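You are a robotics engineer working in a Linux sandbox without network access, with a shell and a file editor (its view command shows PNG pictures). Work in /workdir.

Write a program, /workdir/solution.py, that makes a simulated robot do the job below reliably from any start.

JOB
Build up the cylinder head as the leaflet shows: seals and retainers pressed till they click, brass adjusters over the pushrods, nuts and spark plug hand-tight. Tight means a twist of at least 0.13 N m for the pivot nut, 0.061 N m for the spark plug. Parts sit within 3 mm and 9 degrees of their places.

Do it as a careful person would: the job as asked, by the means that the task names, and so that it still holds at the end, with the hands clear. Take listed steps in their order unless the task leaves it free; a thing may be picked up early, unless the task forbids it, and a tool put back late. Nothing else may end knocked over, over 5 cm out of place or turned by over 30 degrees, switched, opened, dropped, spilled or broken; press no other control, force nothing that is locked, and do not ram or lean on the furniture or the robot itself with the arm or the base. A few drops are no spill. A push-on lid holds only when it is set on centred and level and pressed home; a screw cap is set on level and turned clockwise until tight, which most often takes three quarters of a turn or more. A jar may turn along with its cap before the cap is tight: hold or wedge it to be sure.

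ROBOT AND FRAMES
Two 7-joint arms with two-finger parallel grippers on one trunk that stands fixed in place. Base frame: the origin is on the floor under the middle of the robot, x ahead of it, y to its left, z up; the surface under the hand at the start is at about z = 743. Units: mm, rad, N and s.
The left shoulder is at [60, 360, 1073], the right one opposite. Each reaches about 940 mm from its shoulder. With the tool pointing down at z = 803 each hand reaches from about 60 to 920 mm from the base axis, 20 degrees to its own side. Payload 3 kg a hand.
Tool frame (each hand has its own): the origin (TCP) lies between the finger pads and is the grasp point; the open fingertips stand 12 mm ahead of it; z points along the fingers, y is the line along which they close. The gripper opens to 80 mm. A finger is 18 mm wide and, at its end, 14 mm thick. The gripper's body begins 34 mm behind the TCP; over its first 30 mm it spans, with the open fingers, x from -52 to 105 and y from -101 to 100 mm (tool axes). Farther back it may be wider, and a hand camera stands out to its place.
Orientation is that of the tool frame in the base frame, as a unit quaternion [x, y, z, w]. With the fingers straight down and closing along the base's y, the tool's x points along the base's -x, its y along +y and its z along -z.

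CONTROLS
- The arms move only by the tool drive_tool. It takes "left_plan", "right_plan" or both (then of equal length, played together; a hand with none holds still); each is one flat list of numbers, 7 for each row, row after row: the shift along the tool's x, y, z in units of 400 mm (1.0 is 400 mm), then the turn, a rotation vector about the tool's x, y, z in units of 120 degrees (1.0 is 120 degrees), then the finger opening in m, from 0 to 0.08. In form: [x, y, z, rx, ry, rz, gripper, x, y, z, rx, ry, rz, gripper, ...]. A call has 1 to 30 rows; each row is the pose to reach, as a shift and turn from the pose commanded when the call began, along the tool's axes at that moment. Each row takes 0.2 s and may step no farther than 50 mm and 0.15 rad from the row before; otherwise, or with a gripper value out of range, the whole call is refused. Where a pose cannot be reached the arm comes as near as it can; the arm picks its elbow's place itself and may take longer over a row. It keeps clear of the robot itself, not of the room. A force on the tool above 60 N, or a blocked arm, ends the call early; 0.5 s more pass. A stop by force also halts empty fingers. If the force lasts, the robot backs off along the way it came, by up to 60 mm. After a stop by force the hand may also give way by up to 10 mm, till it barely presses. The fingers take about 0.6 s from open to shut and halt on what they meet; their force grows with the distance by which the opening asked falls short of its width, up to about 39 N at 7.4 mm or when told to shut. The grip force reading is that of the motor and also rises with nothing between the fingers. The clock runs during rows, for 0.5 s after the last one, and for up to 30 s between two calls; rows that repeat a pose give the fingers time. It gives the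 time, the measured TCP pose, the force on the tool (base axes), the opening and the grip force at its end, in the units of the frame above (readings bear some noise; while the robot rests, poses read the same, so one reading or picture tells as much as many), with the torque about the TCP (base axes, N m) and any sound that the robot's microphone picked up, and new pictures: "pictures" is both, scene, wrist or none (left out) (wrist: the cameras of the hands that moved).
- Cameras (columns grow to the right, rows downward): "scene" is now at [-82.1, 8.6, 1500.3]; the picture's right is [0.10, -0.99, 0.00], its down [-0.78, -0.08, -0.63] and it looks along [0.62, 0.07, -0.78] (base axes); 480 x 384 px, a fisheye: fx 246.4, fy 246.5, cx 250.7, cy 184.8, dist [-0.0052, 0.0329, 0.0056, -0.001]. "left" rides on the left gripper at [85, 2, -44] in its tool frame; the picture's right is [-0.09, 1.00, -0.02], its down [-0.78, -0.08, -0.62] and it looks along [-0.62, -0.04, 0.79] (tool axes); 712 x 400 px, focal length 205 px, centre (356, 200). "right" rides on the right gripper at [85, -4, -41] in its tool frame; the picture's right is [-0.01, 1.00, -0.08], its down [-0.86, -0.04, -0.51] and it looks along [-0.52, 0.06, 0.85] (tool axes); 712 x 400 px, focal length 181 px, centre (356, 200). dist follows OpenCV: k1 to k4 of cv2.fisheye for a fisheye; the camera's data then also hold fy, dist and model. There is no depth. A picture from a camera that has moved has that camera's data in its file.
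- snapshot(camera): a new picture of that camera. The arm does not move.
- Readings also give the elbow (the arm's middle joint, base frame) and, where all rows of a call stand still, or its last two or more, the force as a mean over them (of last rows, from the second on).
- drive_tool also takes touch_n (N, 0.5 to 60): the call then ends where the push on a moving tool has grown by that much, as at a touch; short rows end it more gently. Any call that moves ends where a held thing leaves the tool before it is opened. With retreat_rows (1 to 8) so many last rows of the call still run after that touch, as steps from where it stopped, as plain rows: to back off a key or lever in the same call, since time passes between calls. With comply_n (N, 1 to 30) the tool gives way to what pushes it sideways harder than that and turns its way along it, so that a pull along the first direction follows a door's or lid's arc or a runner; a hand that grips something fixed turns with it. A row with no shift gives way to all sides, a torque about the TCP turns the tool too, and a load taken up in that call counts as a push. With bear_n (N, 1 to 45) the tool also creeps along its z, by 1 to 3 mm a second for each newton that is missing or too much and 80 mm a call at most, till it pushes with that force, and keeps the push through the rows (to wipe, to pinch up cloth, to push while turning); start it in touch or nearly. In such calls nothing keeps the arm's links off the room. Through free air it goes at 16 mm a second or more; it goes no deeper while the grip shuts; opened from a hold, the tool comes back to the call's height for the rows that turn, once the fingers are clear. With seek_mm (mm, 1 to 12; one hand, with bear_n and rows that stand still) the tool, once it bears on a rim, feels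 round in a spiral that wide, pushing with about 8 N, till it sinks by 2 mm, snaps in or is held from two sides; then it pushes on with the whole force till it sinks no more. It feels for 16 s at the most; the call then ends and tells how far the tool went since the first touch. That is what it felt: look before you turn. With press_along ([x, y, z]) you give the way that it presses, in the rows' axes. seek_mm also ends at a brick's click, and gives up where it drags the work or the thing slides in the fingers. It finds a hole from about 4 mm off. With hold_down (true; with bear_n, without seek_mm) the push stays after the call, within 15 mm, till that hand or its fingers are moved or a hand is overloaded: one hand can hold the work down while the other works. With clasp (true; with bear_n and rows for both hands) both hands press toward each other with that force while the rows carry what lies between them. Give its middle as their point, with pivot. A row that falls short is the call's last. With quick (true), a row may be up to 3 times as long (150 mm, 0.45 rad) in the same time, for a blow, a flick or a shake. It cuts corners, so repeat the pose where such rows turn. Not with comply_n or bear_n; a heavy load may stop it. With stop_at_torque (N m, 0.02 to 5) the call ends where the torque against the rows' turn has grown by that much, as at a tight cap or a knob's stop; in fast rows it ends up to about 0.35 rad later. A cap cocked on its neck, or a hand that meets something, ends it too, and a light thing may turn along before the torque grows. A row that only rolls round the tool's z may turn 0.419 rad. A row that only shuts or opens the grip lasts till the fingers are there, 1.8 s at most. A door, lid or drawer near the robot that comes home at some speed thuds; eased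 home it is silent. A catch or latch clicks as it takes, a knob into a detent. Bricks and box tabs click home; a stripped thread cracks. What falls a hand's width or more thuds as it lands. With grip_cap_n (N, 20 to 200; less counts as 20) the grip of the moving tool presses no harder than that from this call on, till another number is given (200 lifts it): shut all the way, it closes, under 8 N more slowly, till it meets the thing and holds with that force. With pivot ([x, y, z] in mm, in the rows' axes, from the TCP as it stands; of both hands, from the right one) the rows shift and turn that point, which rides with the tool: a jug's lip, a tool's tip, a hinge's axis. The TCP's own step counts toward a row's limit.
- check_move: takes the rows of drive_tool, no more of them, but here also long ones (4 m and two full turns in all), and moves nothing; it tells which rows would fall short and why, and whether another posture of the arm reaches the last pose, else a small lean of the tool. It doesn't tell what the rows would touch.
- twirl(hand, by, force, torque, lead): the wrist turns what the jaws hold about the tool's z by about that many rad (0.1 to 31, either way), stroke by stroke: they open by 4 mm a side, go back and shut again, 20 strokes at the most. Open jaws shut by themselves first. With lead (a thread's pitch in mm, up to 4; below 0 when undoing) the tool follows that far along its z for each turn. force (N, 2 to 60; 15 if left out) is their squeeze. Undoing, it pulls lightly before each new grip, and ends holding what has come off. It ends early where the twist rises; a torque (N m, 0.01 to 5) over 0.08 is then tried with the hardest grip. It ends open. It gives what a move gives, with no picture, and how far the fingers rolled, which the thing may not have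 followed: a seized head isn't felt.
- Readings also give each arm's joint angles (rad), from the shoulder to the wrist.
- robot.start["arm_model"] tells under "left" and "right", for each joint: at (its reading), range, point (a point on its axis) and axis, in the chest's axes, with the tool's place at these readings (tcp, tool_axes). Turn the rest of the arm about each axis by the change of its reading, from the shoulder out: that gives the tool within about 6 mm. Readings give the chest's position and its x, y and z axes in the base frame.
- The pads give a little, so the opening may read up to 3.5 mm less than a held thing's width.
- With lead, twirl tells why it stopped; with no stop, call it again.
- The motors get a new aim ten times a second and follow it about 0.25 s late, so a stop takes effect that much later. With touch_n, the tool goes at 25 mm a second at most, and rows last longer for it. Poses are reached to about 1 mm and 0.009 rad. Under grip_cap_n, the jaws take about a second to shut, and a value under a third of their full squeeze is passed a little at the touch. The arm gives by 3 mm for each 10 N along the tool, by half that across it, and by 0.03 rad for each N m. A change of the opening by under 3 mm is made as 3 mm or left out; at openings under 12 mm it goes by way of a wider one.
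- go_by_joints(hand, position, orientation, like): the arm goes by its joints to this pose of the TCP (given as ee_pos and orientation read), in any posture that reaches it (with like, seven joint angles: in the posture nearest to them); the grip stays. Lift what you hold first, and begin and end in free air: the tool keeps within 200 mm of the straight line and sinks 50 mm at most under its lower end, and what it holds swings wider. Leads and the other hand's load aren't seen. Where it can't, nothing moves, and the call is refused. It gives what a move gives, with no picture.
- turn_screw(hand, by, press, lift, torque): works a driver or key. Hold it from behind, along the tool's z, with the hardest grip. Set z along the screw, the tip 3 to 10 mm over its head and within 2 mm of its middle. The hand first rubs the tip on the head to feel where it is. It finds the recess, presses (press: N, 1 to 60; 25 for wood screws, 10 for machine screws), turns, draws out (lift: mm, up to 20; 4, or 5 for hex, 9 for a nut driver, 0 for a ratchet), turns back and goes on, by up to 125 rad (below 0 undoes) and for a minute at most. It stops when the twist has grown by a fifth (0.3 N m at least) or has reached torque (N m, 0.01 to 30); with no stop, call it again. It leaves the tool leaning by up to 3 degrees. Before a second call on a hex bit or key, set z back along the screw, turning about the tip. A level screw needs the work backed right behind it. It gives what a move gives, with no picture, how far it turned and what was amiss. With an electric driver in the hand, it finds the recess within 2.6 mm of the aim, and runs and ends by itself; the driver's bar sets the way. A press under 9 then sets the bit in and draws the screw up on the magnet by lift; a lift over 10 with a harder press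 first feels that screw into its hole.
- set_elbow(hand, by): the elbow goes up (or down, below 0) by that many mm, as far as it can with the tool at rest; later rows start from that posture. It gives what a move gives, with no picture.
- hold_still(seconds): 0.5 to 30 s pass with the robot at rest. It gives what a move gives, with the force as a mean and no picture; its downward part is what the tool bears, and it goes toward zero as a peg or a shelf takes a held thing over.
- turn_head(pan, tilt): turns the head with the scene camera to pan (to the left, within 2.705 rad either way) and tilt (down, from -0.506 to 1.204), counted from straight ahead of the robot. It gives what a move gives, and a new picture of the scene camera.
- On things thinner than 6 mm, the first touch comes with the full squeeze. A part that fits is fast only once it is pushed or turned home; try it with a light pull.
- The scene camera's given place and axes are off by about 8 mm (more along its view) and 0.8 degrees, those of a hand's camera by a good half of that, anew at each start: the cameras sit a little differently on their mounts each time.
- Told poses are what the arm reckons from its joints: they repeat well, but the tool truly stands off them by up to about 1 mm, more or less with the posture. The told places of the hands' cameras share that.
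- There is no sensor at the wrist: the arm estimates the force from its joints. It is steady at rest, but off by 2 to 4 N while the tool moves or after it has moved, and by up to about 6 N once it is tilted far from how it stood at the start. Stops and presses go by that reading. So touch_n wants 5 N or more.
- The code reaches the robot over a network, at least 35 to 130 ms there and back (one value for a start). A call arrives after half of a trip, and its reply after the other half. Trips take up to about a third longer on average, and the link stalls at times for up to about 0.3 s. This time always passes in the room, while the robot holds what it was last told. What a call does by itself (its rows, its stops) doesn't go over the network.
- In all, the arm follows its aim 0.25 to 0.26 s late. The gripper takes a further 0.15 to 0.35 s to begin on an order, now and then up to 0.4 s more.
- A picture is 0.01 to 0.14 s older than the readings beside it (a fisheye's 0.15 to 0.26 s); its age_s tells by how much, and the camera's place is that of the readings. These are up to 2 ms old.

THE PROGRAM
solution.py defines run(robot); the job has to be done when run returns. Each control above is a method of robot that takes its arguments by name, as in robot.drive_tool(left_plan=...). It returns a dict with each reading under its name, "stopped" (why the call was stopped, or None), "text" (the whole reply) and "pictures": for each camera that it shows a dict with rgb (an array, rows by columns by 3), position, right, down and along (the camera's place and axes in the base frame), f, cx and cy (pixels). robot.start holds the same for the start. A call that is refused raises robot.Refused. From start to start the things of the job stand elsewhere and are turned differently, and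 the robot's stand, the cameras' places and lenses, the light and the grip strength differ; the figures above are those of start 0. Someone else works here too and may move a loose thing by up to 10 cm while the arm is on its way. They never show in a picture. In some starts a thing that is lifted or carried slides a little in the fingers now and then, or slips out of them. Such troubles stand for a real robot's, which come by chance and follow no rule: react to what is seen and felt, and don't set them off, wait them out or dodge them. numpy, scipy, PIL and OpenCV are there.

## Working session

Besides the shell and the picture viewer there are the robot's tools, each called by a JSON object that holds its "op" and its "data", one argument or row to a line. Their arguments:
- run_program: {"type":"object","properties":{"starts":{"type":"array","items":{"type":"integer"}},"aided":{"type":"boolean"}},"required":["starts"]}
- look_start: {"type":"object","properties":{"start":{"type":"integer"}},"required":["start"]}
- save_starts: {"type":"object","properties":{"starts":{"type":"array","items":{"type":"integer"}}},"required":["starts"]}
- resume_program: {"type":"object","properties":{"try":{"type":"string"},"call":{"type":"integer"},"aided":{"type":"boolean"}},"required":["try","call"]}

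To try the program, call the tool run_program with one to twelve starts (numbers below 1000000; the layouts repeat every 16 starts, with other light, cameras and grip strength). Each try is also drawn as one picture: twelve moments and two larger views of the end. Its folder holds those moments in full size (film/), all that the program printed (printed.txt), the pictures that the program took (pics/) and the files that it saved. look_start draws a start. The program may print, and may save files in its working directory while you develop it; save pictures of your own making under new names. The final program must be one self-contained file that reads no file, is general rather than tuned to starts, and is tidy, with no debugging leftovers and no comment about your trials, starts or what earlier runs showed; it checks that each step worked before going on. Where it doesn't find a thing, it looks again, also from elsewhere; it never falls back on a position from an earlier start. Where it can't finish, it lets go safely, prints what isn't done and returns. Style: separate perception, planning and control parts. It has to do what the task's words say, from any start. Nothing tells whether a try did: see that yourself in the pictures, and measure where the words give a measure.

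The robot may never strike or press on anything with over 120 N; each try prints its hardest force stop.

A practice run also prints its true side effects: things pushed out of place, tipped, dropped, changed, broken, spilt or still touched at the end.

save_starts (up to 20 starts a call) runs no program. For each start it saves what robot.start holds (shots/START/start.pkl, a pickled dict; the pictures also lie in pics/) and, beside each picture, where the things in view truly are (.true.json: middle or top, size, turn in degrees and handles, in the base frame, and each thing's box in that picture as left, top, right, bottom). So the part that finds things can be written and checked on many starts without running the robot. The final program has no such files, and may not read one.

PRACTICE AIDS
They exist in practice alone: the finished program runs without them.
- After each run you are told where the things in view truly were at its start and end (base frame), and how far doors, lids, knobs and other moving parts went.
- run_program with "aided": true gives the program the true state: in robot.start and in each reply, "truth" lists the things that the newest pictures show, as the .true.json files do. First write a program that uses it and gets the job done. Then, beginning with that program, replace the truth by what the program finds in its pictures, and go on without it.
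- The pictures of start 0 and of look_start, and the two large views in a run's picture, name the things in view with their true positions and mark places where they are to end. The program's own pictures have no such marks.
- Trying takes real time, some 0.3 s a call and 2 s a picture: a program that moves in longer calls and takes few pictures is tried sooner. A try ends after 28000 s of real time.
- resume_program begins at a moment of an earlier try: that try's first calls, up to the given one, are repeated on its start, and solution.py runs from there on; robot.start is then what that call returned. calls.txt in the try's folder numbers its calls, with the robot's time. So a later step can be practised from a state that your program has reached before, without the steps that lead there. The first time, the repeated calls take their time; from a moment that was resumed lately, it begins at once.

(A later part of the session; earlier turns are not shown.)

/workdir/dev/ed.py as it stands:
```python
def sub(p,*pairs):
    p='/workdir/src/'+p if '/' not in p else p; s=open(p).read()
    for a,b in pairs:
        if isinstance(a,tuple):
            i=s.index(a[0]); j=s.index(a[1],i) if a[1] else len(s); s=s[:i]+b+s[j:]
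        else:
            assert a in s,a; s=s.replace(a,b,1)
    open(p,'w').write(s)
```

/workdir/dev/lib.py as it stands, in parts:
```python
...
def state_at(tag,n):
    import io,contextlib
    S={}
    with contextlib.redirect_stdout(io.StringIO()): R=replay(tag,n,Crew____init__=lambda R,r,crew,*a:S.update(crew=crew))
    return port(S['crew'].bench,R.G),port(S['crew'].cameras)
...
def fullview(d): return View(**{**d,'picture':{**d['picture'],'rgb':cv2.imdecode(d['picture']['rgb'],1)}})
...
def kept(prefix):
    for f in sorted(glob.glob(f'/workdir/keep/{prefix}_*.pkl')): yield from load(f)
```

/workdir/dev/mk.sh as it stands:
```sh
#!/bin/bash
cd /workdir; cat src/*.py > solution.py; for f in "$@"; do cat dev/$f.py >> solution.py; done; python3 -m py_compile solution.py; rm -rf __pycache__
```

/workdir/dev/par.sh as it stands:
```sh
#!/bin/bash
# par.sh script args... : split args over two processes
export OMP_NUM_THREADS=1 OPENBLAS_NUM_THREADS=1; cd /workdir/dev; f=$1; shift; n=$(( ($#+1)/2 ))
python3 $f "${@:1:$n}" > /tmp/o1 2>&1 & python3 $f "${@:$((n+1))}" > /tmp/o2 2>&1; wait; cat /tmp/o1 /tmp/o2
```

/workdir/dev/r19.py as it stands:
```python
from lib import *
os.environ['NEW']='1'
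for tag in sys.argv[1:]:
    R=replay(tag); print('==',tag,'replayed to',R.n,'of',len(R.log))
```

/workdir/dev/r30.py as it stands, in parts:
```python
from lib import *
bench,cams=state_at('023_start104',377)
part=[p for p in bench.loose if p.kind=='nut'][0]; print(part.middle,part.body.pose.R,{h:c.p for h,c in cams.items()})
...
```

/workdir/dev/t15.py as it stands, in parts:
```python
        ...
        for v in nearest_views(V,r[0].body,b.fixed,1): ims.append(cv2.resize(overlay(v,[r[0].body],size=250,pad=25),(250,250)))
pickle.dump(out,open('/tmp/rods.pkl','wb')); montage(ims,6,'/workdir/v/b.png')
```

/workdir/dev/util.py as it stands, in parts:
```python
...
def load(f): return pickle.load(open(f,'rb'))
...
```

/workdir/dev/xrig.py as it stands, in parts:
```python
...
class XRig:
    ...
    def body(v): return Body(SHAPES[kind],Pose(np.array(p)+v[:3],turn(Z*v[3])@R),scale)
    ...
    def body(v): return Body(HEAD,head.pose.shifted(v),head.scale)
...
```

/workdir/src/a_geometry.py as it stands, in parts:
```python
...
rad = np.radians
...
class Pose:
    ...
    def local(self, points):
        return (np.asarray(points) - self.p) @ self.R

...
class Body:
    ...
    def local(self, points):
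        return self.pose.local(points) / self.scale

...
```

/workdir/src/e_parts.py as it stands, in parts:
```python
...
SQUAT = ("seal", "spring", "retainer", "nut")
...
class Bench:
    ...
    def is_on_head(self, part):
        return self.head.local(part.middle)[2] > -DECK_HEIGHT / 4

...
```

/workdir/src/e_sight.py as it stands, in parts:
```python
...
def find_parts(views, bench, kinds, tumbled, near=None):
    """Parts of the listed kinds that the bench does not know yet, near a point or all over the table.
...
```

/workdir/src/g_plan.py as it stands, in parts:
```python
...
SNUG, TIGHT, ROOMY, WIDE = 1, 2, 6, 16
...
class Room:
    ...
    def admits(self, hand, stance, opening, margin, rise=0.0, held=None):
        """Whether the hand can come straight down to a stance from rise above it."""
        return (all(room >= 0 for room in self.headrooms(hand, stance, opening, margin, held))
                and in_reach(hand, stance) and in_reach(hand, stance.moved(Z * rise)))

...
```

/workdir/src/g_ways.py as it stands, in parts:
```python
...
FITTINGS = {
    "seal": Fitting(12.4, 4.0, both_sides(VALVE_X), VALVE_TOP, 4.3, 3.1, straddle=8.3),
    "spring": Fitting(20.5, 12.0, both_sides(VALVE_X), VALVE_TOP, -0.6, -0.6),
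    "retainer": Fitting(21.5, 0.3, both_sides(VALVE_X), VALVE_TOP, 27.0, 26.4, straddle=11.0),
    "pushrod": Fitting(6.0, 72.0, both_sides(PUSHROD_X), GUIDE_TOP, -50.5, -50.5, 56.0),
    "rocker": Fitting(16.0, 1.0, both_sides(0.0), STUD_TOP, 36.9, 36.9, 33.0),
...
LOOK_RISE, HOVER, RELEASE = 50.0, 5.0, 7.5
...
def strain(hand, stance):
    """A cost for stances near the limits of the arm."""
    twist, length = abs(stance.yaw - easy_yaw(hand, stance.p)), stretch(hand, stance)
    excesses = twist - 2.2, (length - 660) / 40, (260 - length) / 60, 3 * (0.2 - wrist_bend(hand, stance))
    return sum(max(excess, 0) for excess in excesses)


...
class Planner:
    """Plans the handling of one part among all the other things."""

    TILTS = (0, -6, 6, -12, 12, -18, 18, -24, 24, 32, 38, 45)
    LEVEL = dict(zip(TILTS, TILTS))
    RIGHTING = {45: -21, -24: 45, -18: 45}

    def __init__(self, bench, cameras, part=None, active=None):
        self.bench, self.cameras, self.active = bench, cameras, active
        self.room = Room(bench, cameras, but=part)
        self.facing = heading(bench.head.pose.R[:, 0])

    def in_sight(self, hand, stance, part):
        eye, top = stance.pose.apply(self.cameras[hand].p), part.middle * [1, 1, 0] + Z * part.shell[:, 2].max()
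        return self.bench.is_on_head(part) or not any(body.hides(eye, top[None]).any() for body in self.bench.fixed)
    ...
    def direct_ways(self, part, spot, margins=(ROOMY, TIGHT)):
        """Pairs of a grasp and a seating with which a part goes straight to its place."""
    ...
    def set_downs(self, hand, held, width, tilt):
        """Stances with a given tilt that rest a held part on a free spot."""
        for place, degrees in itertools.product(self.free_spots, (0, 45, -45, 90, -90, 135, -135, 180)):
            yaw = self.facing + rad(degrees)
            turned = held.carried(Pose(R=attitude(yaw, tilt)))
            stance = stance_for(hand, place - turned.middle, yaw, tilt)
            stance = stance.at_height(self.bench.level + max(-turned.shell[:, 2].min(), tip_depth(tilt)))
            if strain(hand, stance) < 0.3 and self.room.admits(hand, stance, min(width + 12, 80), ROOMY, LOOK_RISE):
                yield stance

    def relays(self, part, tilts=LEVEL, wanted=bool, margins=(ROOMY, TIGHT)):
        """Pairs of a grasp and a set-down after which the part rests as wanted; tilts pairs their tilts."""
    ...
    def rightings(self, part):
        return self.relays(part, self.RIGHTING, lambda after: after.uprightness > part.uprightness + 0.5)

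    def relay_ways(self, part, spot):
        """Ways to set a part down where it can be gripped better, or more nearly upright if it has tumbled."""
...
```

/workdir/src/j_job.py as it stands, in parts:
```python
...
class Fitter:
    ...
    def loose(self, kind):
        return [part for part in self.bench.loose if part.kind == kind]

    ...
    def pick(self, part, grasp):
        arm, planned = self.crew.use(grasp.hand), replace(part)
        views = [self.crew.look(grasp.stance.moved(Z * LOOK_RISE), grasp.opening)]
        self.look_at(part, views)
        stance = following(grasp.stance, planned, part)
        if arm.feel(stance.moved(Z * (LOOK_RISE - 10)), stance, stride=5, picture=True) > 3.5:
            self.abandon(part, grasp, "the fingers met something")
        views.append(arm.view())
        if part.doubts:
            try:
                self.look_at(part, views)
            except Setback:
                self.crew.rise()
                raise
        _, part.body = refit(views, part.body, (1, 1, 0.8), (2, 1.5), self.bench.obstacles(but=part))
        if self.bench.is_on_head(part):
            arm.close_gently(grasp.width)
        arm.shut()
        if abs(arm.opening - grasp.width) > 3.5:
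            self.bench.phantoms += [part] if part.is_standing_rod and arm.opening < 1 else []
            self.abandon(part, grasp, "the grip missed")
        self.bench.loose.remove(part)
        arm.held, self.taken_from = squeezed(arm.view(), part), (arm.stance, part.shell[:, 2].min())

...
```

View /workdir/v/a.png

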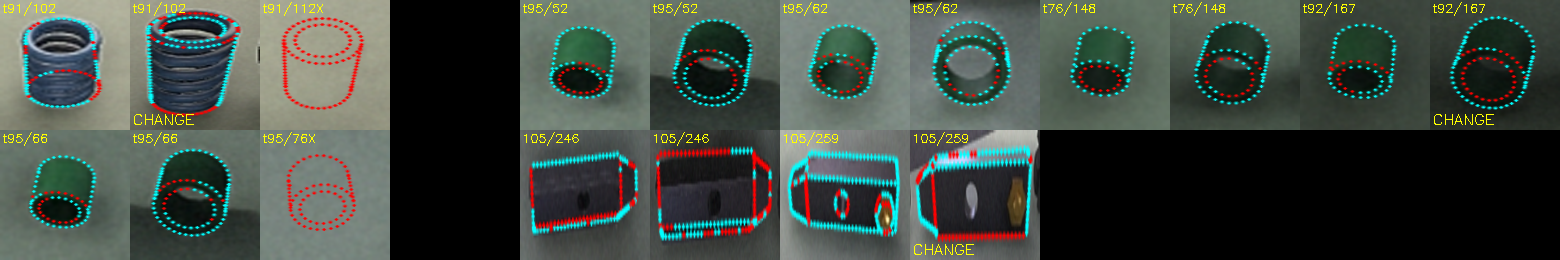

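```bash
cd /workdir/dev && export OMP_NUM_THREADS=1 OPENBLAS_NUM_THREADS=1; cat > x.py <<'EOF'
from ed import sub
sub('j_job.py',('''        if part.doubts:
            try:''','''        if part.doubts and part.kind in SQUAT:
            try:'''))
sub('g_ways.py',('    RIGHTING = {45: -21, -24: 45, -18: 45}\n','    RIGHTING = ({48: -27, -27: 48}, {48: -24, -24: 48}, {45: -21, -21: 45}, {-18: 45})\n'),
('''        return self.relays(part, self.RIGHTING, lambda after: after.uprightness > part.uprightness + 0.5)
''','''        for tilts in self.RIGHTING[2 * (part.kind != "retainer" or part.lying):]:  # a disc needs the fullest turn
            yield from self.relays(part, tilts, lambda after: after.uprightness > part.uprightness + 0.5)
'''),
('''            if strain(hand, stance) < 0.3 and self.room.admits(hand, stance, min(width + 12, 80), ROOMY, LOOK_RISE):''',
'''            if strain(hand, stance) < 0.3 and self.room.admits(hand, stance, min(width + 12, 80), margin, LOOK_RISE):'''),
('''        for place, degrees in itertools.product(self.free_spots''','''        margin = ROOMY if rad(-22) < tilt < rad(46) else TIGHT
        for place, degrees in itertools.product(self.free_spots'''))
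EOF
python3 x.py; cat > t16.py <<'EOF'
from lib import *
_,cams=state_at('023_start104',16)
d=lambda a:round(np.degrees(a))
def report(tag,b,p):
    t=time.time(); P=Planner(b,cams,p,'left'); spot=FITTINGS[p.kind].spots[-1]
    w=next(P.direct_ways(p,spot),None); r=None if w else next(P.relay_ways(p,spot),None)
    print(tag,p.kind,'up %.2f'%p.uprightness,'head'*bool(b.is_on_head(p)),[x and (x[0].hand,d(x[0].stance.tilt),d(x[1].tilt),x[0].held.body.local([[0,0,6]])[0,2].round()) for x in (w,r)],'%.1fs'%(time.time()-t))
for tag,n,b,p in load('/tmp/rods.pkl')[:1]: b.loose.append(p); report(tag,b,p)
for e in kept('find'):
    if (e['tag'],e['n']) in (('022_start91',173),('021_start89',183),('021_start91',192)):
        b=e['bench']; b.phantoms=[]; p=find_parts([fullview(v) for v in e['views']],b,['pushrod'],True,e['near'])[0]; b.loose.append(p); report(e['tag'],b,p)
seen=set()
for e in kept('look'):
    b=e['bench']; p=b.loose[e['index']]; k=(e['tag'][-2:],p.kind,round(p.uprightness),b.is_on_head(p))
    if p.uprightness<0.5 and k not in seen: seen.add(k); report(e['tag'],b,p)
EOF
timeout 550 python3 t16.py; cat t9.py | head -30
```

```text
022_start89 pushrod up 0.37  [None, ('right', 0, -21, np.float64(43.0))] 0.3s
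021_start89 pushrod up -0.00  [None, ('right', 12, 12, np.float64(61.0))] 0.2s
021_start91 pushrod up 0.00  [None, ('right', 6, 6, np.float64(75.0))] 0.4s
022_start91 pushrod up -0.02  [None, ('left', 0, 1, np.float64(45.0))] 0.3s
021_start76 seal up -1.00  [None, ('left', -21, 45, np.float64(-1.0))] 0.2s
021_start76 seal up -0.00  [None, ('right', 45, -21, np.float64(2.0))] 0.4s
021_start76 seal up -1.00 head [None, ('left', -12, -12, np.float64(-0.0))] 0.5s
021_start83 seal up -1.00 head [None, ('left', -12, -12, np.float64(-1.0))] 0.5s
021_start85 spring up 0.00  [None, ('left', -21, 45, np.float64(11.0))] 0.2s
021_start88 spring up 0.00  [None, ('right', -21, 45, np.float64(11.0))] 0.2s
021_start88 rocker up 0.00  [None, ('left', -21, 45, np.float64(3.0))] 0.3s
021_start89 spring up 0.00  [None, ('left', -21, 45, np.float64(11.0))] 0.2s
021_start91 spring up 0.00  [None, ('left', -21, 45, np.float64(11.0))] 0.2s
021_start91 nut up 0.00  [None, ('left', 18, 18, np.float64(6.0))] 0.6s
021_start92 seal up -1.00  [None, ('left', -21, 45, np.float64(-1.0))] 0.2s
021_start92 seal up -0.00  [None, ('right', 45, -21, np.float64(2.0))] 0.4s
021_start95 seal up -1.00  [None, ('right', -21, 45, np.float64(-2.0))] 0.2s
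021_start95 seal up -0.00  [None, ('left', 0, 0, np.float64(5.0))] 2.4s
021_start95 seal up -1.00 head [None, ('left', -18, -18, np.float64(-2.0))] 0.5s
022_start53 spring up 0.00  [None, ('left', -21, 45, np.float64(11.0))] 0.2s
022_start76 retainer up -1.00  [None, ('left', 48, -27, np.float64(-2.0))] 0.4s
022_start76 retainer up -0.00  [None, ('left', -21, 45, np.float64(2.0))] 0.2s
022_start76 nut up -1.00  [None, ('right', 0, 0, np.float64(4.0))] 0.6s
022_start76 nut up -0.00  [None, ('left', 0, 0, np.float64(6.0))] 3.6s
022_start83 spring up 0.00  [None, ('right', -21, 45, np.float64(11.0))] 0.2s
022_start83 rocker up 0.00  [None, ('right', 0, 0, np.float64(9.0))] 0.5s
022_start92 seal up -1.00 head [None, ('left', -12, -12, np.float64(-0.0))] 0.5s
022_start92 retainer up -1.00  [None, ('left', -27, 48, np.float64(-1.0))] 0.2s
022_start92 nut up -1.00  [None, ('right', -21, 45, np.float64(1.0))] 0.2s
022_start97 seal up 0.00  [None, ('right', -21, 45, np.float64(3.0))] 0.2s
022_start97 nut up 0.00  [None, ('left', -21, 45, np.float64(4.0))] 0.2s
023_start104 seal up 0.00  [None, ('right', -21, 45, np.float64(3.0))] 0.3s
023_start104 seal up -1.00 head [None, ('left', -12, -12, np.float64(-1.0))] 0.5s
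023_start104 nut up 0.00  [None, ('left', 0, 0, np.float64(6.0))] 0.9s
023_start105 rocker up -0.99  [None, ('left', -21, 45, np.float64(5.0))] 0.3s
023_start105 rocker up 0.00  [None, ('right', 45, -21, np.float64(5.0))] 0.3s
from lib import *
def load_bench(s):
    V,h,r,l=load_scene(s); b=Bench(h,r,l,find_table(V,h)); L=load(f'/tmp/bench{s}.pkl')[3]; b.loose=[Part(k,Body(SHAPES[k],Pose(p,R),h.scale)) for k,p,R in L]
    return b,{v.hand:v.tool.inverse()@v.camera() for v in V[:2]}
if __name__=='__main__':
  for s in map(int,sys.argv[1:]):
    b,cams=load_bench(s); act='right'; out=[]; f=heading(b.head.pose.R[:,0]); t=time.time(); Room(b,cams); print(s,b.table.local(b.head.pose.p)[:2].round(),'%.2f %.2fs'%(b.table.scale,time.time()-t),end=': ')
    rodp=[p for p in b.loose if p.kind=='pushrod'][0]; rods=list(Planner(b,cams,rodp,act).rod_grasps(rodp))
    D=lambda g,st:'%s%.0f/%.0f>%.0f'%(g.hand[0].upper(),np.degrees(g.stance.yaw-f),np.degrees(g.stance.tilt),np.degrees(st.yaw-f))+('*' if g.opening<g.width+10 else '')+('W' if g.width>30 else '')
    for k,F in FITTINGS.items():
        for spot,p in zip(F.spots,[p for p in b.loose if p.kind==k]):
            t=time.time(); P=Planner(b,cams,p,act); w=next(P.direct_ways(p,spot),None)
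            if w:
                act=w[0].hand; o=k[:3]+' '+D(*w)
                if not P.room.route(act,w[0].stance,w[1],w[0].width,w[0].held) or not P.room.route(act,rest_stance(act),w[0].stance,40): o+=' NOROUTE'
            else:
                w=next(P.relay_ways(p,spot),None); o='[%s %s '%(k[:3],b.head.local(p.middle)[:2].round())
                if w: o+='relay '+D(*w)+str(b.head.local(w[1].p)[:2].round())+']'
                else:
                    rod,st=next(((g,st) for g in rods for st in [P.rake_stroke(p,g.hand,g.held)] if st),(0,0)); o+='NONE]' if not st else '%.0f'%np.degrees(rod.stance.tilt)+'rake %s yaw %.0f dir %.0f]'%(rod.hand,np.degrees(st[0].yaw-f),np.degrees(heading(st[1].p-st[0].p)-f))
            dt=time.time()-t; out.append(o+(' (%.0fs)'%dt if dt>1.5 else ''))
            b.loose.remove(p); b.fitted.append(seated_part(b.head,k,spot,F.final))
    print(', '.join(o for o in out if '[' in o or 'NO' in o or '(' in o))
```

```bash
cd /workdir && printf '\ndef _mode(robot): return 0\n' > dev/flip.py && printf '\ndef _mode(robot): return 1\n' > dev/all.py && dev/mk.sh drop flip rec && dev/par.sh r19.py 022_start92 022_start76 | tail; rm -rf runs/00[1-9]*/pics runs/01[0-8]*/pics
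```

```text
FLIP
seal: a move fell short (None)
== 022_start92 replayed to 57 of 446
FLIP
== 022_start76 replayed to 47 of 528
```

{"op": "run_program", "data": {
  "starts": [108,103,107,110],
  "aided": true
}}

```text
start 108: the program ran to its end; ended at 1834 s after 655 calls; force stops 0; side effects: none; picture: runs/024_start108/film.png
truly, at the start (base frame, mm): valve spring middle [567.0, 314.0, 747.0], turned 8.0 degrees; pushrod middle [778.0, -191.0, 784.0], turned 86.0 degrees; rocker arm middle [599.0, 3.0, 742.0], turned -74.0 degrees; valve spring middle [549.0, 115.0, 747.0], turned -170.0 degrees; pushrod middle [774.0, -243.0, 784.0], turned 86.0 degrees; rocker arm middle [626.0, -221.0, 742.0], turned -86.0 degrees; stem seal middle [719.0, 263.0, 738.0], turned 167.0 degrees; spring retainer middle [533.0, -258.0, 737.0], turned -56.0 degrees; pivot nut middle [600.0, 123.0, 739.0], turned 150.0 degrees; stem seal middle [594.0, 211.0, 738.0], turned -60.0 degrees; spring retainer middle [792.0, 403.0, 737.0], turned 117.0 degrees; pivot nut middle [764.0, -353.0, 739.0], turned -60.0 degrees; spark plug middle [518.0, -132.0, 743.0], turned -178.0 degrees
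truly, at the end (base frame, mm): valve spring middle [729.0, 55.0, 833.0], turned 9.0 degrees; pushrod middle [780.0, 5.0, 814.0], turned 81.0 degrees; rocker arm middle [755.0, 54.0, 868.0], turned -93.0 degrees; valve spring middle [726.0, 9.0, 833.0], turned -170.0 degrees; pushrod middle [784.0, 51.0, 814.0], turned 91.0 degrees; rocker arm middle [752.0, 7.0, 868.0], turned -95.0 degrees; spring retainer middle [729.0, 56.0, 852.0], turned -55.0 degrees; pivot nut middle [756.0, 54.0, 877.0], turned -137.0 degrees; spring retainer middle [725.0, 9.0, 852.0], turned -139.0 degrees; pivot nut middle [753.0, 7.0, 877.0], turned -127.0 degrees; spark plug middle [748.0, -50.0, 843.0], turned 120.0 degrees
FLIP
seal: it does not come fast; it may be upside down or cocked
seal: the seal lies another way
retainer: the retainer lies another way
retainer: the retainer is not where it was
retainer: the retainer slipped out of the fingers
retainer: it does not come fast; it may be upside down or cocked
retainer: the retainer lies another way
nut: the nut lies another way
The cylinder head is built up.

start 103: the program ran to its end; ended at 1474 s after 470 calls; force stops 0; side effects: none; picture: runs/024_start103/film.png
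truly, at the start (base frame, mm): valve spring middle [509.0, 83.0, 752.0], turned -84.0 degrees; pushrod middle [635.0, -382.0, 788.0], turned 81.0 degrees; rocker arm middle [560.0, 165.0, 747.0], turned 166.0 degrees; valve spring middle [635.0, -38.0, 752.0], turned -13.0 degrees; pushrod middle [627.0, -432.0, 788.0], turned 81.0 degrees; rocker arm middle [701.0, -12.0, 747.0], turned 102.0 degrees; stem seal middle [488.0, -224.0, 743.0], turned -131.0 degrees; spring retainer middle [504.0, 182.0, 742.0], turned 164.0 degrees; pivot nut middle [529.0, -326.0, 744.0], turned -165.0 degrees; spring retainer middle [694.0, -400.0, 742.0], turned -60.0 degrees; pivot nut middle [454.0, 142.0, 744.0], turned 100.0 degrees; spark plug middle [586.0, -448.0, 748.0], turned 67.0 degrees
truly, at the end (base frame, mm): valve spring middle [598.0, -177.0, 835.0], turned -84.0 degrees; pushrod middle [650.0, -185.0, 816.0], turned 83.0 degrees; rocker arm middle [624.0, -180.0, 869.0], turned -99.0 degrees; valve spring middle [606.0, -132.0, 835.0], turned 52.0 degrees; rocker arm middle [631.0, -136.0, 869.0], turned -98.0 degrees; spring retainer middle [598.0, -176.0, 853.0], turned 162.0 degrees; pivot nut middle [631.0, -136.0, 877.0], turned 102.0 degrees; spring retainer middle [605.0, -132.0, 853.0], turned 129.0 degrees; pivot nut middle [624.0, -180.0, 877.0], turned 42.0 degrees; spark plug middle [616.0, -234.0, 844.0], turned -115.0 degrees
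FLIP
seal: the seal lies another way
seal: it does not come fast; it may be upside down or cocked
seal: the seal lies another way
retainer: the retainer is not where it was
rocker: the rocker slipped out of the fingers
nut: the nut lies another way
The cylinder head is built up.

start 107: the program ran to its end; ended at 1583 s after 561 calls; force stops 0; side effects: none; picture: runs/024_start107/film.png
truly, at the start (base frame, mm): valve spring middle [538.0, 556.0, 749.0], turned 17.0 degrees; pushrod middle [723.0, 7.0, 786.0], turned 100.0 degrees; rocker arm middle [678.0, -43.0, 745.0], turned -157.0 degrees; valve spring middle [577.0, 323.0, 749.0], turned -177.0 degrees; pushrod middle [740.0, -68.0, 786.0], turned 100.0 degrees; rocker arm middle [511.0, 85.0, 745.0], turned 64.0 degrees; stem seal middle [456.0, 507.0, 741.0], turned 72.0 degrees; spring retainer middle [525.0, 408.0, 740.0], turned 169.0 degrees; pivot nut middle [675.0, 328.0, 742.0], turned -15.0 degrees; stem seal middle [496.0, -40.0, 741.0], turned -102.0 degrees; spring retainer middle [546.0, -62.0, 740.0], turned -117.0 degrees; pivot nut middle [498.0, 212.0, 742.0], turned 137.0 degrees; spark plug middle [837.0, -96.0, 746.0], turned 81.0 degrees
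truly, at the end (base frame, mm): valve spring middle [632.0, 165.0, 835.0], turned 17.0 degrees; pushrod middle [685.0, 175.0, 815.0], turned 100.0 degrees; rocker arm middle [659.0, 171.0, 869.0], turned -80.0 degrees; valve spring middle [623.0, 211.0, 835.0], turned -137.0 degrees; pushrod middle [677.0, 219.0, 815.0], turned 115.0 degrees; rocker arm middle [650.0, 214.0, 869.0], turned -80.0 degrees; spring retainer middle [624.0, 211.0, 854.0], turned 169.0 degrees; pivot nut middle [650.0, 215.0, 878.0], turned 34.0 degrees; spring retainer middle [632.0, 166.0, 854.0], turned 35.0 degrees; pivot nut middle [658.0, 170.0, 878.0], turned -29.0 degrees; spark plug middle [668.0, 115.0, 844.0], turned 101.0 degrees; top tool cabinet drawer middle [80.0, -777.0, 848.0], slid to 0.0 (shut 0.0, open 375.0)
truly, parts that move: top tool cabinet drawer slides from 0 (shut) to 375 (open) mm: 0 at the start, 0 to 0 on the way, 0 at the end
FLIP
seal: the seal lies another way
seal: it does not come fast; it may be upside down or cocked
seal: the seal lies another way
retainer: the retainer lies another way
retainer: it does not come fast; it may be upside down or cocked
nut: the nut lies another way
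The cylinder head is built up.

start 110: the program ran to its end; ended at 1705 s after 612 calls; force stops 0; side effects: none; picture: runs/024_start110/film.png
truly, at the start (base frame, mm): valve spring middle [389.0, -141.0, 761.0], turned 105.0 degrees; pushrod middle [592.0, -333.0, 799.0], turned 78.0 degrees; rocker arm middle [522.0, 241.0, 757.0], turned 119.0 degrees; valve spring middle [470.0, 96.0, 761.0], turned -150.0 degrees; pushrod middle [576.0, -411.0, 799.0], turned 80.0 degrees; rocker arm middle [417.0, -265.0, 757.0], turned -90.0 degrees; stem seal middle [666.0, -323.0, 753.0], turned -69.0 degrees; spring retainer middle [573.0, 17.0, 752.0], turned 104.0 degrees; pivot nut middle [450.0, -459.0, 754.0], turned -50.0 degrees; stem seal middle [434.0, -108.0, 753.0], turned -27.0 degrees; spring retainer middle [582.0, 94.0, 752.0], turned 24.0 degrees; pivot nut middle [459.0, 209.0, 754.0], turned -73.0 degrees; spark plug middle [645.0, -454.0, 758.0], turned -146.0 degrees
truly, at the end (base frame, mm): valve spring middle [560.0, -109.0, 848.0], turned 105.0 degrees; pushrod middle [607.0, -164.0, 829.0], turned 78.0 degrees; rocker arm middle [580.0, -159.0, 883.0], turned -100.0 degrees; valve spring middle [551.0, -156.0, 848.0], turned -149.0 degrees; rocker arm middle [586.0, -114.0, 883.0], turned -100.0 degrees; spring retainer middle [560.0, -109.0, 867.0], turned 155.0 degrees; pivot nut middle [579.0, -159.0, 892.0], turned -162.0 degrees; spring retainer middle [552.0, -155.0, 867.0], turned 132.0 degrees; pivot nut middle [587.0, -114.0, 892.0], turned 16.0 degrees; spark plug middle [569.0, -216.0, 857.0], turned -165.0 degrees
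FLIP
seal: the seal lies another way
seal: it does not come fast; it may be upside down or cocked
retainer: the retainer lies another way
retainer: it does not come fast; it may be upside down or cocked
retainer: the retainer lies another way
nut: the nut lies another way
The cylinder head is built up.
```

```bash
cd /workdir && dev/mk.sh drop all rec && tail -5 solution.py
```

```text
def _b(self):
    try: _build(self)
    except (Impasse,Setback): raise
    except Exception: print(_tb.format_exc()[-700:]); raise
Fitter.build=_b
```

{"op": "run_program", "data": {
  "starts": [89,91,96,98,99,111],
  "aided": true
}}

```text
start 89: the program ran to its end; ended at 1047 s after 427 calls; force stops 0; side effects: none; picture: runs/025_start89/film.png
truly, at the start (base frame, mm): valve spring middle [438.0, 129.0, 746.0], turned -169.0 degrees; pushrod middle [674.0, -56.0, 780.0], turned 92.0 degrees; rocker arm middle [424.0, 361.0, 742.0], turned 176.0 degrees; valve spring middle [395.0, 213.0, 746.0], turned 61.0 degrees; pushrod middle [703.0, -125.0, 780.0], turned 104.0 degrees; rocker arm middle [565.0, -117.0, 742.0], turned 43.0 degrees; stem seal middle [424.0, 67.0, 739.0], turned -8.0 degrees; spring retainer middle [745.0, -38.0, 738.0], turned -103.0 degrees; pivot nut middle [368.0, 152.0, 740.0], turned 64.0 degrees; stem seal middle [469.0, 479.0, 739.0], turned -58.0 degrees; spring retainer middle [449.0, 8.0, 738.0], turned 160.0 degrees; spark plug middle [490.0, -116.0, 744.0], turned -34.0 degrees; leaflet middle [846.0, 91.0, 859.0], turned -77.0 degrees
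truly, at the end (base frame, mm): valve spring middle [579.0, 100.0, 825.0], turned 8.0 degrees; pushrod middle [616.0, 153.0, 807.0], turned 148.0 degrees; rocker arm middle [424.0, 361.0, 742.0], turned 176.0 degrees; valve spring middle [569.0, 141.0, 825.0], turned 61.0 degrees; pushrod middle [770.0, -73.0, 736.0], turned 10.0 degrees; rocker arm middle [565.0, -117.0, 742.0], turned 43.0 degrees; spring retainer middle [579.0, 100.0, 842.0], turned -101.0 degrees; pivot nut middle [368.0, 152.0, 740.0], turned 64.0 degrees; spring retainer middle [568.0, 141.0, 842.0], turned 160.0 degrees; spark plug middle [490.0, -116.0, 744.0], turned -34.0 degrees
DROP 8 seal: the seal slipped out of the fingers
DROP 5 spring: the spring slipped out of the fingers
DROP 5 retainer: the retainer slipped out of the fingers
DROP 8 pushrod: the pushrod slipped out of the fingers
pushrod: the pushrod is not where it was
pushrod: the pushrod is not where it was
pushrod: it lies where the hands cannot get at it
pushrod: it lies where the hands cannot get at it
pushrod: it lies where the hands cannot get at it
pushrod: it lies where the hands cannot get at it
pushrod: it lies where the hands cannot get at it
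pushrod: it lies where the hands cannot get at it
Stopped: Impasse('the pushrod could not be fitted')
Not done: pushrod, rocker, rocker, nut, nut, plug

start 91: the program ran to its end; ended at 1314 s after 384 calls; force stops 0; side effects: none; picture: runs/025_start91/film.png
truly, at the start (base frame, mm): valve spring middle [538.0, 556.0, 749.0], turned 17.0 degrees; pushrod middle [723.0, 7.0, 786.0], turned 100.0 degrees; rocker arm middle [678.0, -43.0, 745.0], turned -157.0 degrees; valve spring middle [577.0, 323.0, 749.0], turned -177.0 degrees; pushrod middle [740.0, -68.0, 786.0], turned 100.0 degrees; rocker arm middle [511.0, 85.0, 745.0], turned 64.0 degrees; stem seal middle [456.0, 507.0, 741.0], turned 72.0 degrees; spring retainer middle [525.0, 408.0, 740.0], turned 169.0 degrees; pivot nut middle [675.0, 328.0, 742.0], turned -15.0 degrees; stem seal middle [496.0, -40.0, 741.0], turned -102.0 degrees; spring retainer middle [546.0, -62.0, 740.0], turned -117.0 degrees; pivot nut middle [498.0, 212.0, 742.0], turned 137.0 degrees; spark plug middle [837.0, -96.0, 746.0], turned 81.0 degrees
truly, at the end (base frame, mm): valve spring middle [623.0, 211.0, 835.0], turned 17.0 degrees; pushrod middle [678.0, 220.0, 815.0], turned 100.0 degrees; rocker arm middle [657.0, 170.0, 869.0], turned -80.0 degrees; valve spring middle [631.0, 165.0, 835.0], turned -94.0 degrees; pushrod middle [685.0, 175.0, 815.0], turned 54.0 degrees; rocker arm middle [650.0, 214.0, 869.0], turned -80.0 degrees; spring retainer middle [624.0, 211.0, 854.0], turned 169.0 degrees; pivot nut middle [650.0, 215.0, 878.0], turned 33.0 degrees; spring retainer middle [632.0, 166.0, 854.0], turned -117.0 degrees; pivot nut middle [658.0, 170.0, 878.0], turned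 91.0 degrees; spark plug middle [668.0, 115.0, 844.0], turned -145.0 degrees; top tool cabinet drawer middle [80.0, -777.0, 848.0], slid to 0.0 (shut 0.0, open 375.0)
truly, parts that move: top tool cabinet drawer slides from 0 (shut) to 375 (open) mm: 0 at the start, 0 to 0 on the way, 0 at the end
DROP 8 seal: the seal slipped out of the fingers
DROP 4 spring: the spring slipped out of the fingers
DROP 8 retainer: the retainer slipped out of the fingers
DROP 6 pushrod: the pushrod slipped out of the fingers
DROP 6 rocker: the rocker slipped out of the fingers
DROP 9 nut: the nut slipped out of the fingers
DROP 9 plug: the plug slipped out of the fingers
plug: it lies where the hands cannot get at it
The cylinder head is built up.

start 96: the program ran to its end; ended at 1594 s after 478 calls; force stops 0; side effects: none; picture: runs/025_start96/film.png
truly, at the start (base frame, mm): valve spring middle [592.0, 136.0, 757.0], turned -175.0 degrees; pushrod middle [610.0, -399.0, 792.0], turned 81.0 degrees; rocker arm middle [459.0, -198.0, 752.0], turned -168.0 degrees; valve spring middle [583.0, 79.0, 757.0], turned 162.0 degrees; pushrod middle [602.0, -448.0, 792.0], turned 81.0 degrees; rocker arm middle [489.0, -491.0, 752.0], turned 91.0 degrees; stem seal middle [685.0, -46.0, 749.0], turned -167.0 degrees; spring retainer middle [410.0, -453.0, 748.0], turned 67.0 degrees; pivot nut middle [487.0, -112.0, 750.0], turned -60.0 degrees; stem seal middle [438.0, -243.0, 749.0], turned 70.0 degrees; spring retainer middle [642.0, 17.0, 748.0], turned -92.0 degrees; pivot nut middle [684.0, -13.0, 750.0], turned -133.0 degrees; spark plug middle [391.0, -372.0, 754.0], turned 16.0 degrees; leaflet middle [824.0, -259.0, 868.0], turned -91.0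 degrees
truly, at the end (base frame, mm): valve spring middle [577.0, -192.0, 838.0], turned -144.0 degrees; pushrod middle [635.0, -156.0, 820.0], turned 94.0 degrees; rocker arm middle [609.0, -152.0, 871.0], turned -100.0 degrees; valve spring middle [585.0, -149.0, 838.0], turned 127.0 degrees; pushrod middle [629.0, -199.0, 820.0], turned 52.0 degrees; rocker arm middle [604.0, -195.0, 871.0], turned -99.0 degrees; spring retainer middle [577.0, -191.0, 856.0], turned 74.0 degrees; pivot nut middle [610.0, -152.0, 879.0], turned -111.0 degrees; spring retainer middle [585.0, -148.0, 856.0], turned -92.0 degrees; pivot nut middle [603.0, -196.0, 879.0], turned 129.0 degrees; spark plug middle [594.0, -248.0, 847.0], turned -160.0 degrees
DROP 5 seal: the seal slipped out of the fingers
seal: the seal lies another way
seal: it does not come fast; it may be upside down or cocked
seal: the seal lies another way
DROP 4 spring: the spring slipped out of the fingers
spring: the spring is not where it was
DROP 7 retainer: the retainer slipped out of the fingers
DROP 4 pushrod: the pushrod slipped out of the fingers
DROP 9 rocker: the rocker slipped out of the fingers
DROP 5 nut: the nut slipped out of the fingers
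DROP 5 plug: the plug slipped out of the fingers
The cylinder head is built up.

start 98: the program ran to its end; ended at 788 s after 337 calls; force stops 0; side effects: none; picture: runs/025_start98/film.png
truly, at the start (base frame, mm): valve spring middle [459.0, -18.0, 758.0], turned -85.0 degrees; pushrod middle [681.0, -164.0, 794.0], turned 105.0 degrees; rocker arm middle [463.0, 328.0, 753.0], turned -36.0 degrees; valve spring middle [355.0, 71.0, 758.0], turned 63.0 degrees; pushrod middle [694.0, -213.0, 794.0], turned 105.0 degrees; rocker arm middle [493.0, 194.0, 753.0], turned -157.0 degrees; stem seal middle [578.0, -111.0, 750.0], turned 156.0 degrees; spring retainer middle [535.0, 142.0, 748.0], turned 42.0 degrees; pivot nut middle [417.0, 125.0, 751.0], turned 31.0 degrees; stem seal middle [578.0, 161.0, 750.0], turned -121.0 degrees; spring retainer middle [589.0, 276.0, 748.0], turned 35.0 degrees; pivot nut middle [497.0, -76.0, 751.0], turned -15.0 degrees; spark plug middle [771.0, -237.0, 755.0], turned -95.0 degrees; leaflet middle [775.0, 93.0, 869.0], turned -75.0 degrees
truly, at the end (base frame, mm): valve spring middle [566.0, 10.0, 841.0], turned -121.0 degrees; pushrod middle [676.0, -99.0, 760.0], turned -174.0 degrees; rocker arm middle [463.0, 328.0, 753.0], turned -36.0 degrees; valve spring middle [554.0, 53.0, 841.0], turned 63.0 degrees; pushrod middle [605.0, 67.0, 822.0], turned 115.0 degrees; rocker arm middle [493.0, 194.0, 753.0], turned -157.0 degrees; spring retainer middle [554.0, 53.0, 860.0], turned 132.0 degrees; pivot nut middle [417.0, 125.0, 751.0], turned 31.0 degrees; spring retainer middle [566.0, 10.0, 860.0], turned 35.0 degrees; pivot nut middle [497.0, -76.0, 751.0], turned -15.0 degrees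; spark plug middle [771.0, -237.0, 755.0], turned -95.0 degrees
DROP 8 seal: the seal slipped out of the fingers
DROP 8 spring: the spring slipped out of the fingers
DROP 6 retainer: the retainer slipped out of the fingers
DROP 5 pushrod: the pushrod slipped out of the fingers
pushrod: it lies where the hands cannot get at it
pushrod: it lies where the hands cannot get at it
pushrod: it lies where the hands cannot get at it
pushrod: it lies where the hands cannot get at it
pushrod: it lies where the hands cannot get at it
pushrod: it lies where the hands cannot get at it
Stopped: Impasse('the pushrod could not be fitted')
Not done: pushrod, rocker, rocker, nut, nut, plug

start 99: the program ran to its end; ended at 1345 s after 380 calls; force stops 0; side effects: none; picture: runs/025_start99/film.png
truly, at the start (base frame, mm): valve spring middle [431.0, 25.0, 751.0], turned 43.0 degrees; pushrod middle [661.0, -319.0, 785.0], turned 86.0 degrees; rocker arm middle [449.0, -228.0, 747.0], turned -71.0 degrees; valve spring middle [602.0, 173.0, 751.0], turned -129.0 degrees; pushrod middle [658.0, -367.0, 785.0], turned 86.0 degrees; rocker arm middle [571.0, -439.0, 747.0], turned 58.0 degrees; stem seal middle [540.0, -293.0, 744.0], turned -17.0 degrees; spring retainer middle [465.0, 123.0, 742.0], turned 35.0 degrees; stem seal middle [530.0, -38.0, 744.0], turned 169.0 degrees; spring retainer middle [573.0, -285.0, 742.0], turned -44.0 degrees; pivot nut middle [650.0, 146.0, 745.0], turned -71.0 degrees; spark plug middle [516.0, -405.0, 748.0], turned 1.0 degrees
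truly, at the end (base frame, mm): valve spring middle [613.0, -72.0, 830.0], turned 43.0 degrees; pushrod middle [660.0, -118.0, 812.0], turned -154.0 degrees; rocker arm middle [637.0, -73.0, 862.0], turned -94.0 degrees; valve spring middle [609.0, -115.0, 830.0], turned -10.0 degrees; rocker arm middle [634.0, -116.0, 862.0], turned -95.0 degrees; spring retainer middle [613.0, -72.0, 847.0], turned 38.0 degrees; pivot nut middle [638.0, -74.0, 870.0], turned 45.0 degrees; spring retainer middle [610.0, -114.0, 847.0], turned -45.0 degrees; pivot nut middle [635.0, -116.0, 870.0], turned 74.0 degrees; spark plug middle [631.0, -168.0, 838.0], turned -158.0 degrees
DROP 9 seal: the seal slipped out of the fingers
the seal has slid in the fingers
seal: the seal slipped out of the fingers
DROP 8 spring: the spring slipped out of the fingers
DROP 5 retainer: the retainer slipped out of the fingers
DROP 6 pushrod: the pushrod slipped out of the fingers
DROP 8 rocker: the rocker slipped out of the fingers
DROP 9 nut: the nut slipped out of the fingers
DROP 7 plug: the plug slipped out of the fingers
The cylinder head is built up.

start 111: the program ran to its end; ended at 793 s after 313 calls; force stops 0; side effects: none; picture: runs/025_start111/film.png
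truly, at the start (base frame, mm): valve spring middle [449.0, -63.0, 757.0], turned -173.0 degrees; pushrod middle [641.0, -304.0, 791.0], turned 88.0 degrees; rocker arm middle [453.0, -138.0, 753.0], turned 79.0 degrees; valve spring middle [522.0, 91.0, 757.0], turned -81.0 degrees; pushrod middle [639.0, -352.0, 791.0], turned 88.0 degrees; rocker arm middle [668.0, 57.0, 753.0], turned -156.0 degrees; stem seal middle [410.0, 195.0, 750.0], turned -35.0 degrees; pivot nut middle [395.0, 85.0, 751.0], turned 161.0 degrees; stem seal middle [496.0, -406.0, 750.0], turned 116.0 degrees; spring retainer middle [435.0, -189.0, 749.0], turned 86.0 degrees; pivot nut middle [556.0, 139.0, 751.0], turned -17.0 degrees; spark plug middle [451.0, -367.0, 754.0], turned -169.0 degrees; leaflet middle [808.0, -67.0, 875.0], turned -95.0 degrees
truly, at the end (base frame, mm): valve spring middle [584.0, -58.0, 835.0], turned -173.0 degrees; pushrod middle [682.0, -218.0, 747.0], turned -28.0 degrees; rocker arm middle [453.0, -138.0, 753.0], turned 79.0 degrees; valve spring middle [583.0, -101.0, 835.0], turned 15.0 degrees; pushrod middle [633.0, -60.0, 818.0], turned 85.0 degrees; rocker arm middle [668.0, 57.0, 753.0], turned -156.0 degrees; spring retainer middle [583.0, -101.0, 852.0], turned 170.0 degrees; pivot nut middle [395.0, 85.0, 751.0], turned 161.0 degrees; spring retainer middle [584.0, -59.0, 852.0], turned 86.0 degrees; pivot nut middle [556.0, 139.0, 751.0], turned -17.0 degrees; spark plug middle [451.0, -367.0, 754.0], turned -169.0 degrees
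DROP 4 seal: the seal slipped out of the fingers
seal: the seal is not where it was
DROP 5 spring: the spring slipped out of the fingers
spring: the spring slipped out of the fingers
DROP 5 retainer: the retainer slipped out of the fingers
DROP 9 pushrod: the pushrod slipped out of the fingers
pushrod: it lies where the hands cannot get at it
pushrod: it lies where the hands cannot get at it
pushrod: it lies where the hands cannot get at it
pushrod: it is nowhere to be seen
pushrod: it lies where the hands cannot get at it
pushrod: it lies where the hands cannot get at it
pushrod: it lies where the hands cannot get at it
Stopped: Impasse('the pushrod could not be fitted')
Not done: pushrod, rocker, rocker, nut, nut, plug
```

```bash
cd /workdir && ls src dev && wc -l src/* && cat dev/mk.sh && awk 'length>120' src/*.py | wc -l
```

```text
dev:
all.py
ba.py
base.py
calls.py
dims.py
drop.py
e1.py
e2.py
e3.py
e4.py
e5.py
e6.py
e7.py
e8.py
e9.py
ed.py
flip.py
j1.py
last.py
lib.py
m1.py
mk.sh
par.sh
r1.py
r10.py
r11.py
r12.py
r13.py
r14.py
r15.py
r16.py
r17.py
r18.py
r19.py
r2.py
r20.py
r21.py
r22.py
r23.py
r24.py
r25.py
r26.py
r27.py
r28.py
r29.py
r3.py
r30.py
r31.py
r32.py
r33.py
r34.py
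r4.py
r5.py
r6.py
r6h.py
r7.py
r8.py
r9.py
rec.py
t1.py
t10.py
t11.py
t12.py
t13.py
t14.py
t15.py
t16.py
t2.py
t3.py
t4.py
t5.py
t6.py
t7.py
t7b.py
t8.py
t9.py
util.py
v1.py
x.py
x1.npy
x1b.npy
xrig.py

src:
a_geometry.py
b_models.py
c_fit.py
d_scene.py
e_parts.py
e_sight.py
f_reach.py
g_plan.py
g_ways.py
h_arm.py
i_crew.py
j_job.py
   242 src/a_geometry.py
   106 src/b_models.py
   232 src/c_fit.py
   140 src/d_scene.py
   333 src/e_parts.py
   132 src/e_sight.py
   112 src/f_reach.py
   110 src/g_plan.py
   308 src/g_ways.py
   222 src/h_arm.py
   133 src/i_crew.py
   330 src/j_job.py
  2400 total
#!/bin/bash
cd /workdir; cat src/*.py > solution.py; for f in "$@"; do cat dev/$f.py >> solution.py; done; python3 -m py_compile solution.py; rm -rf __pycache__
5
```

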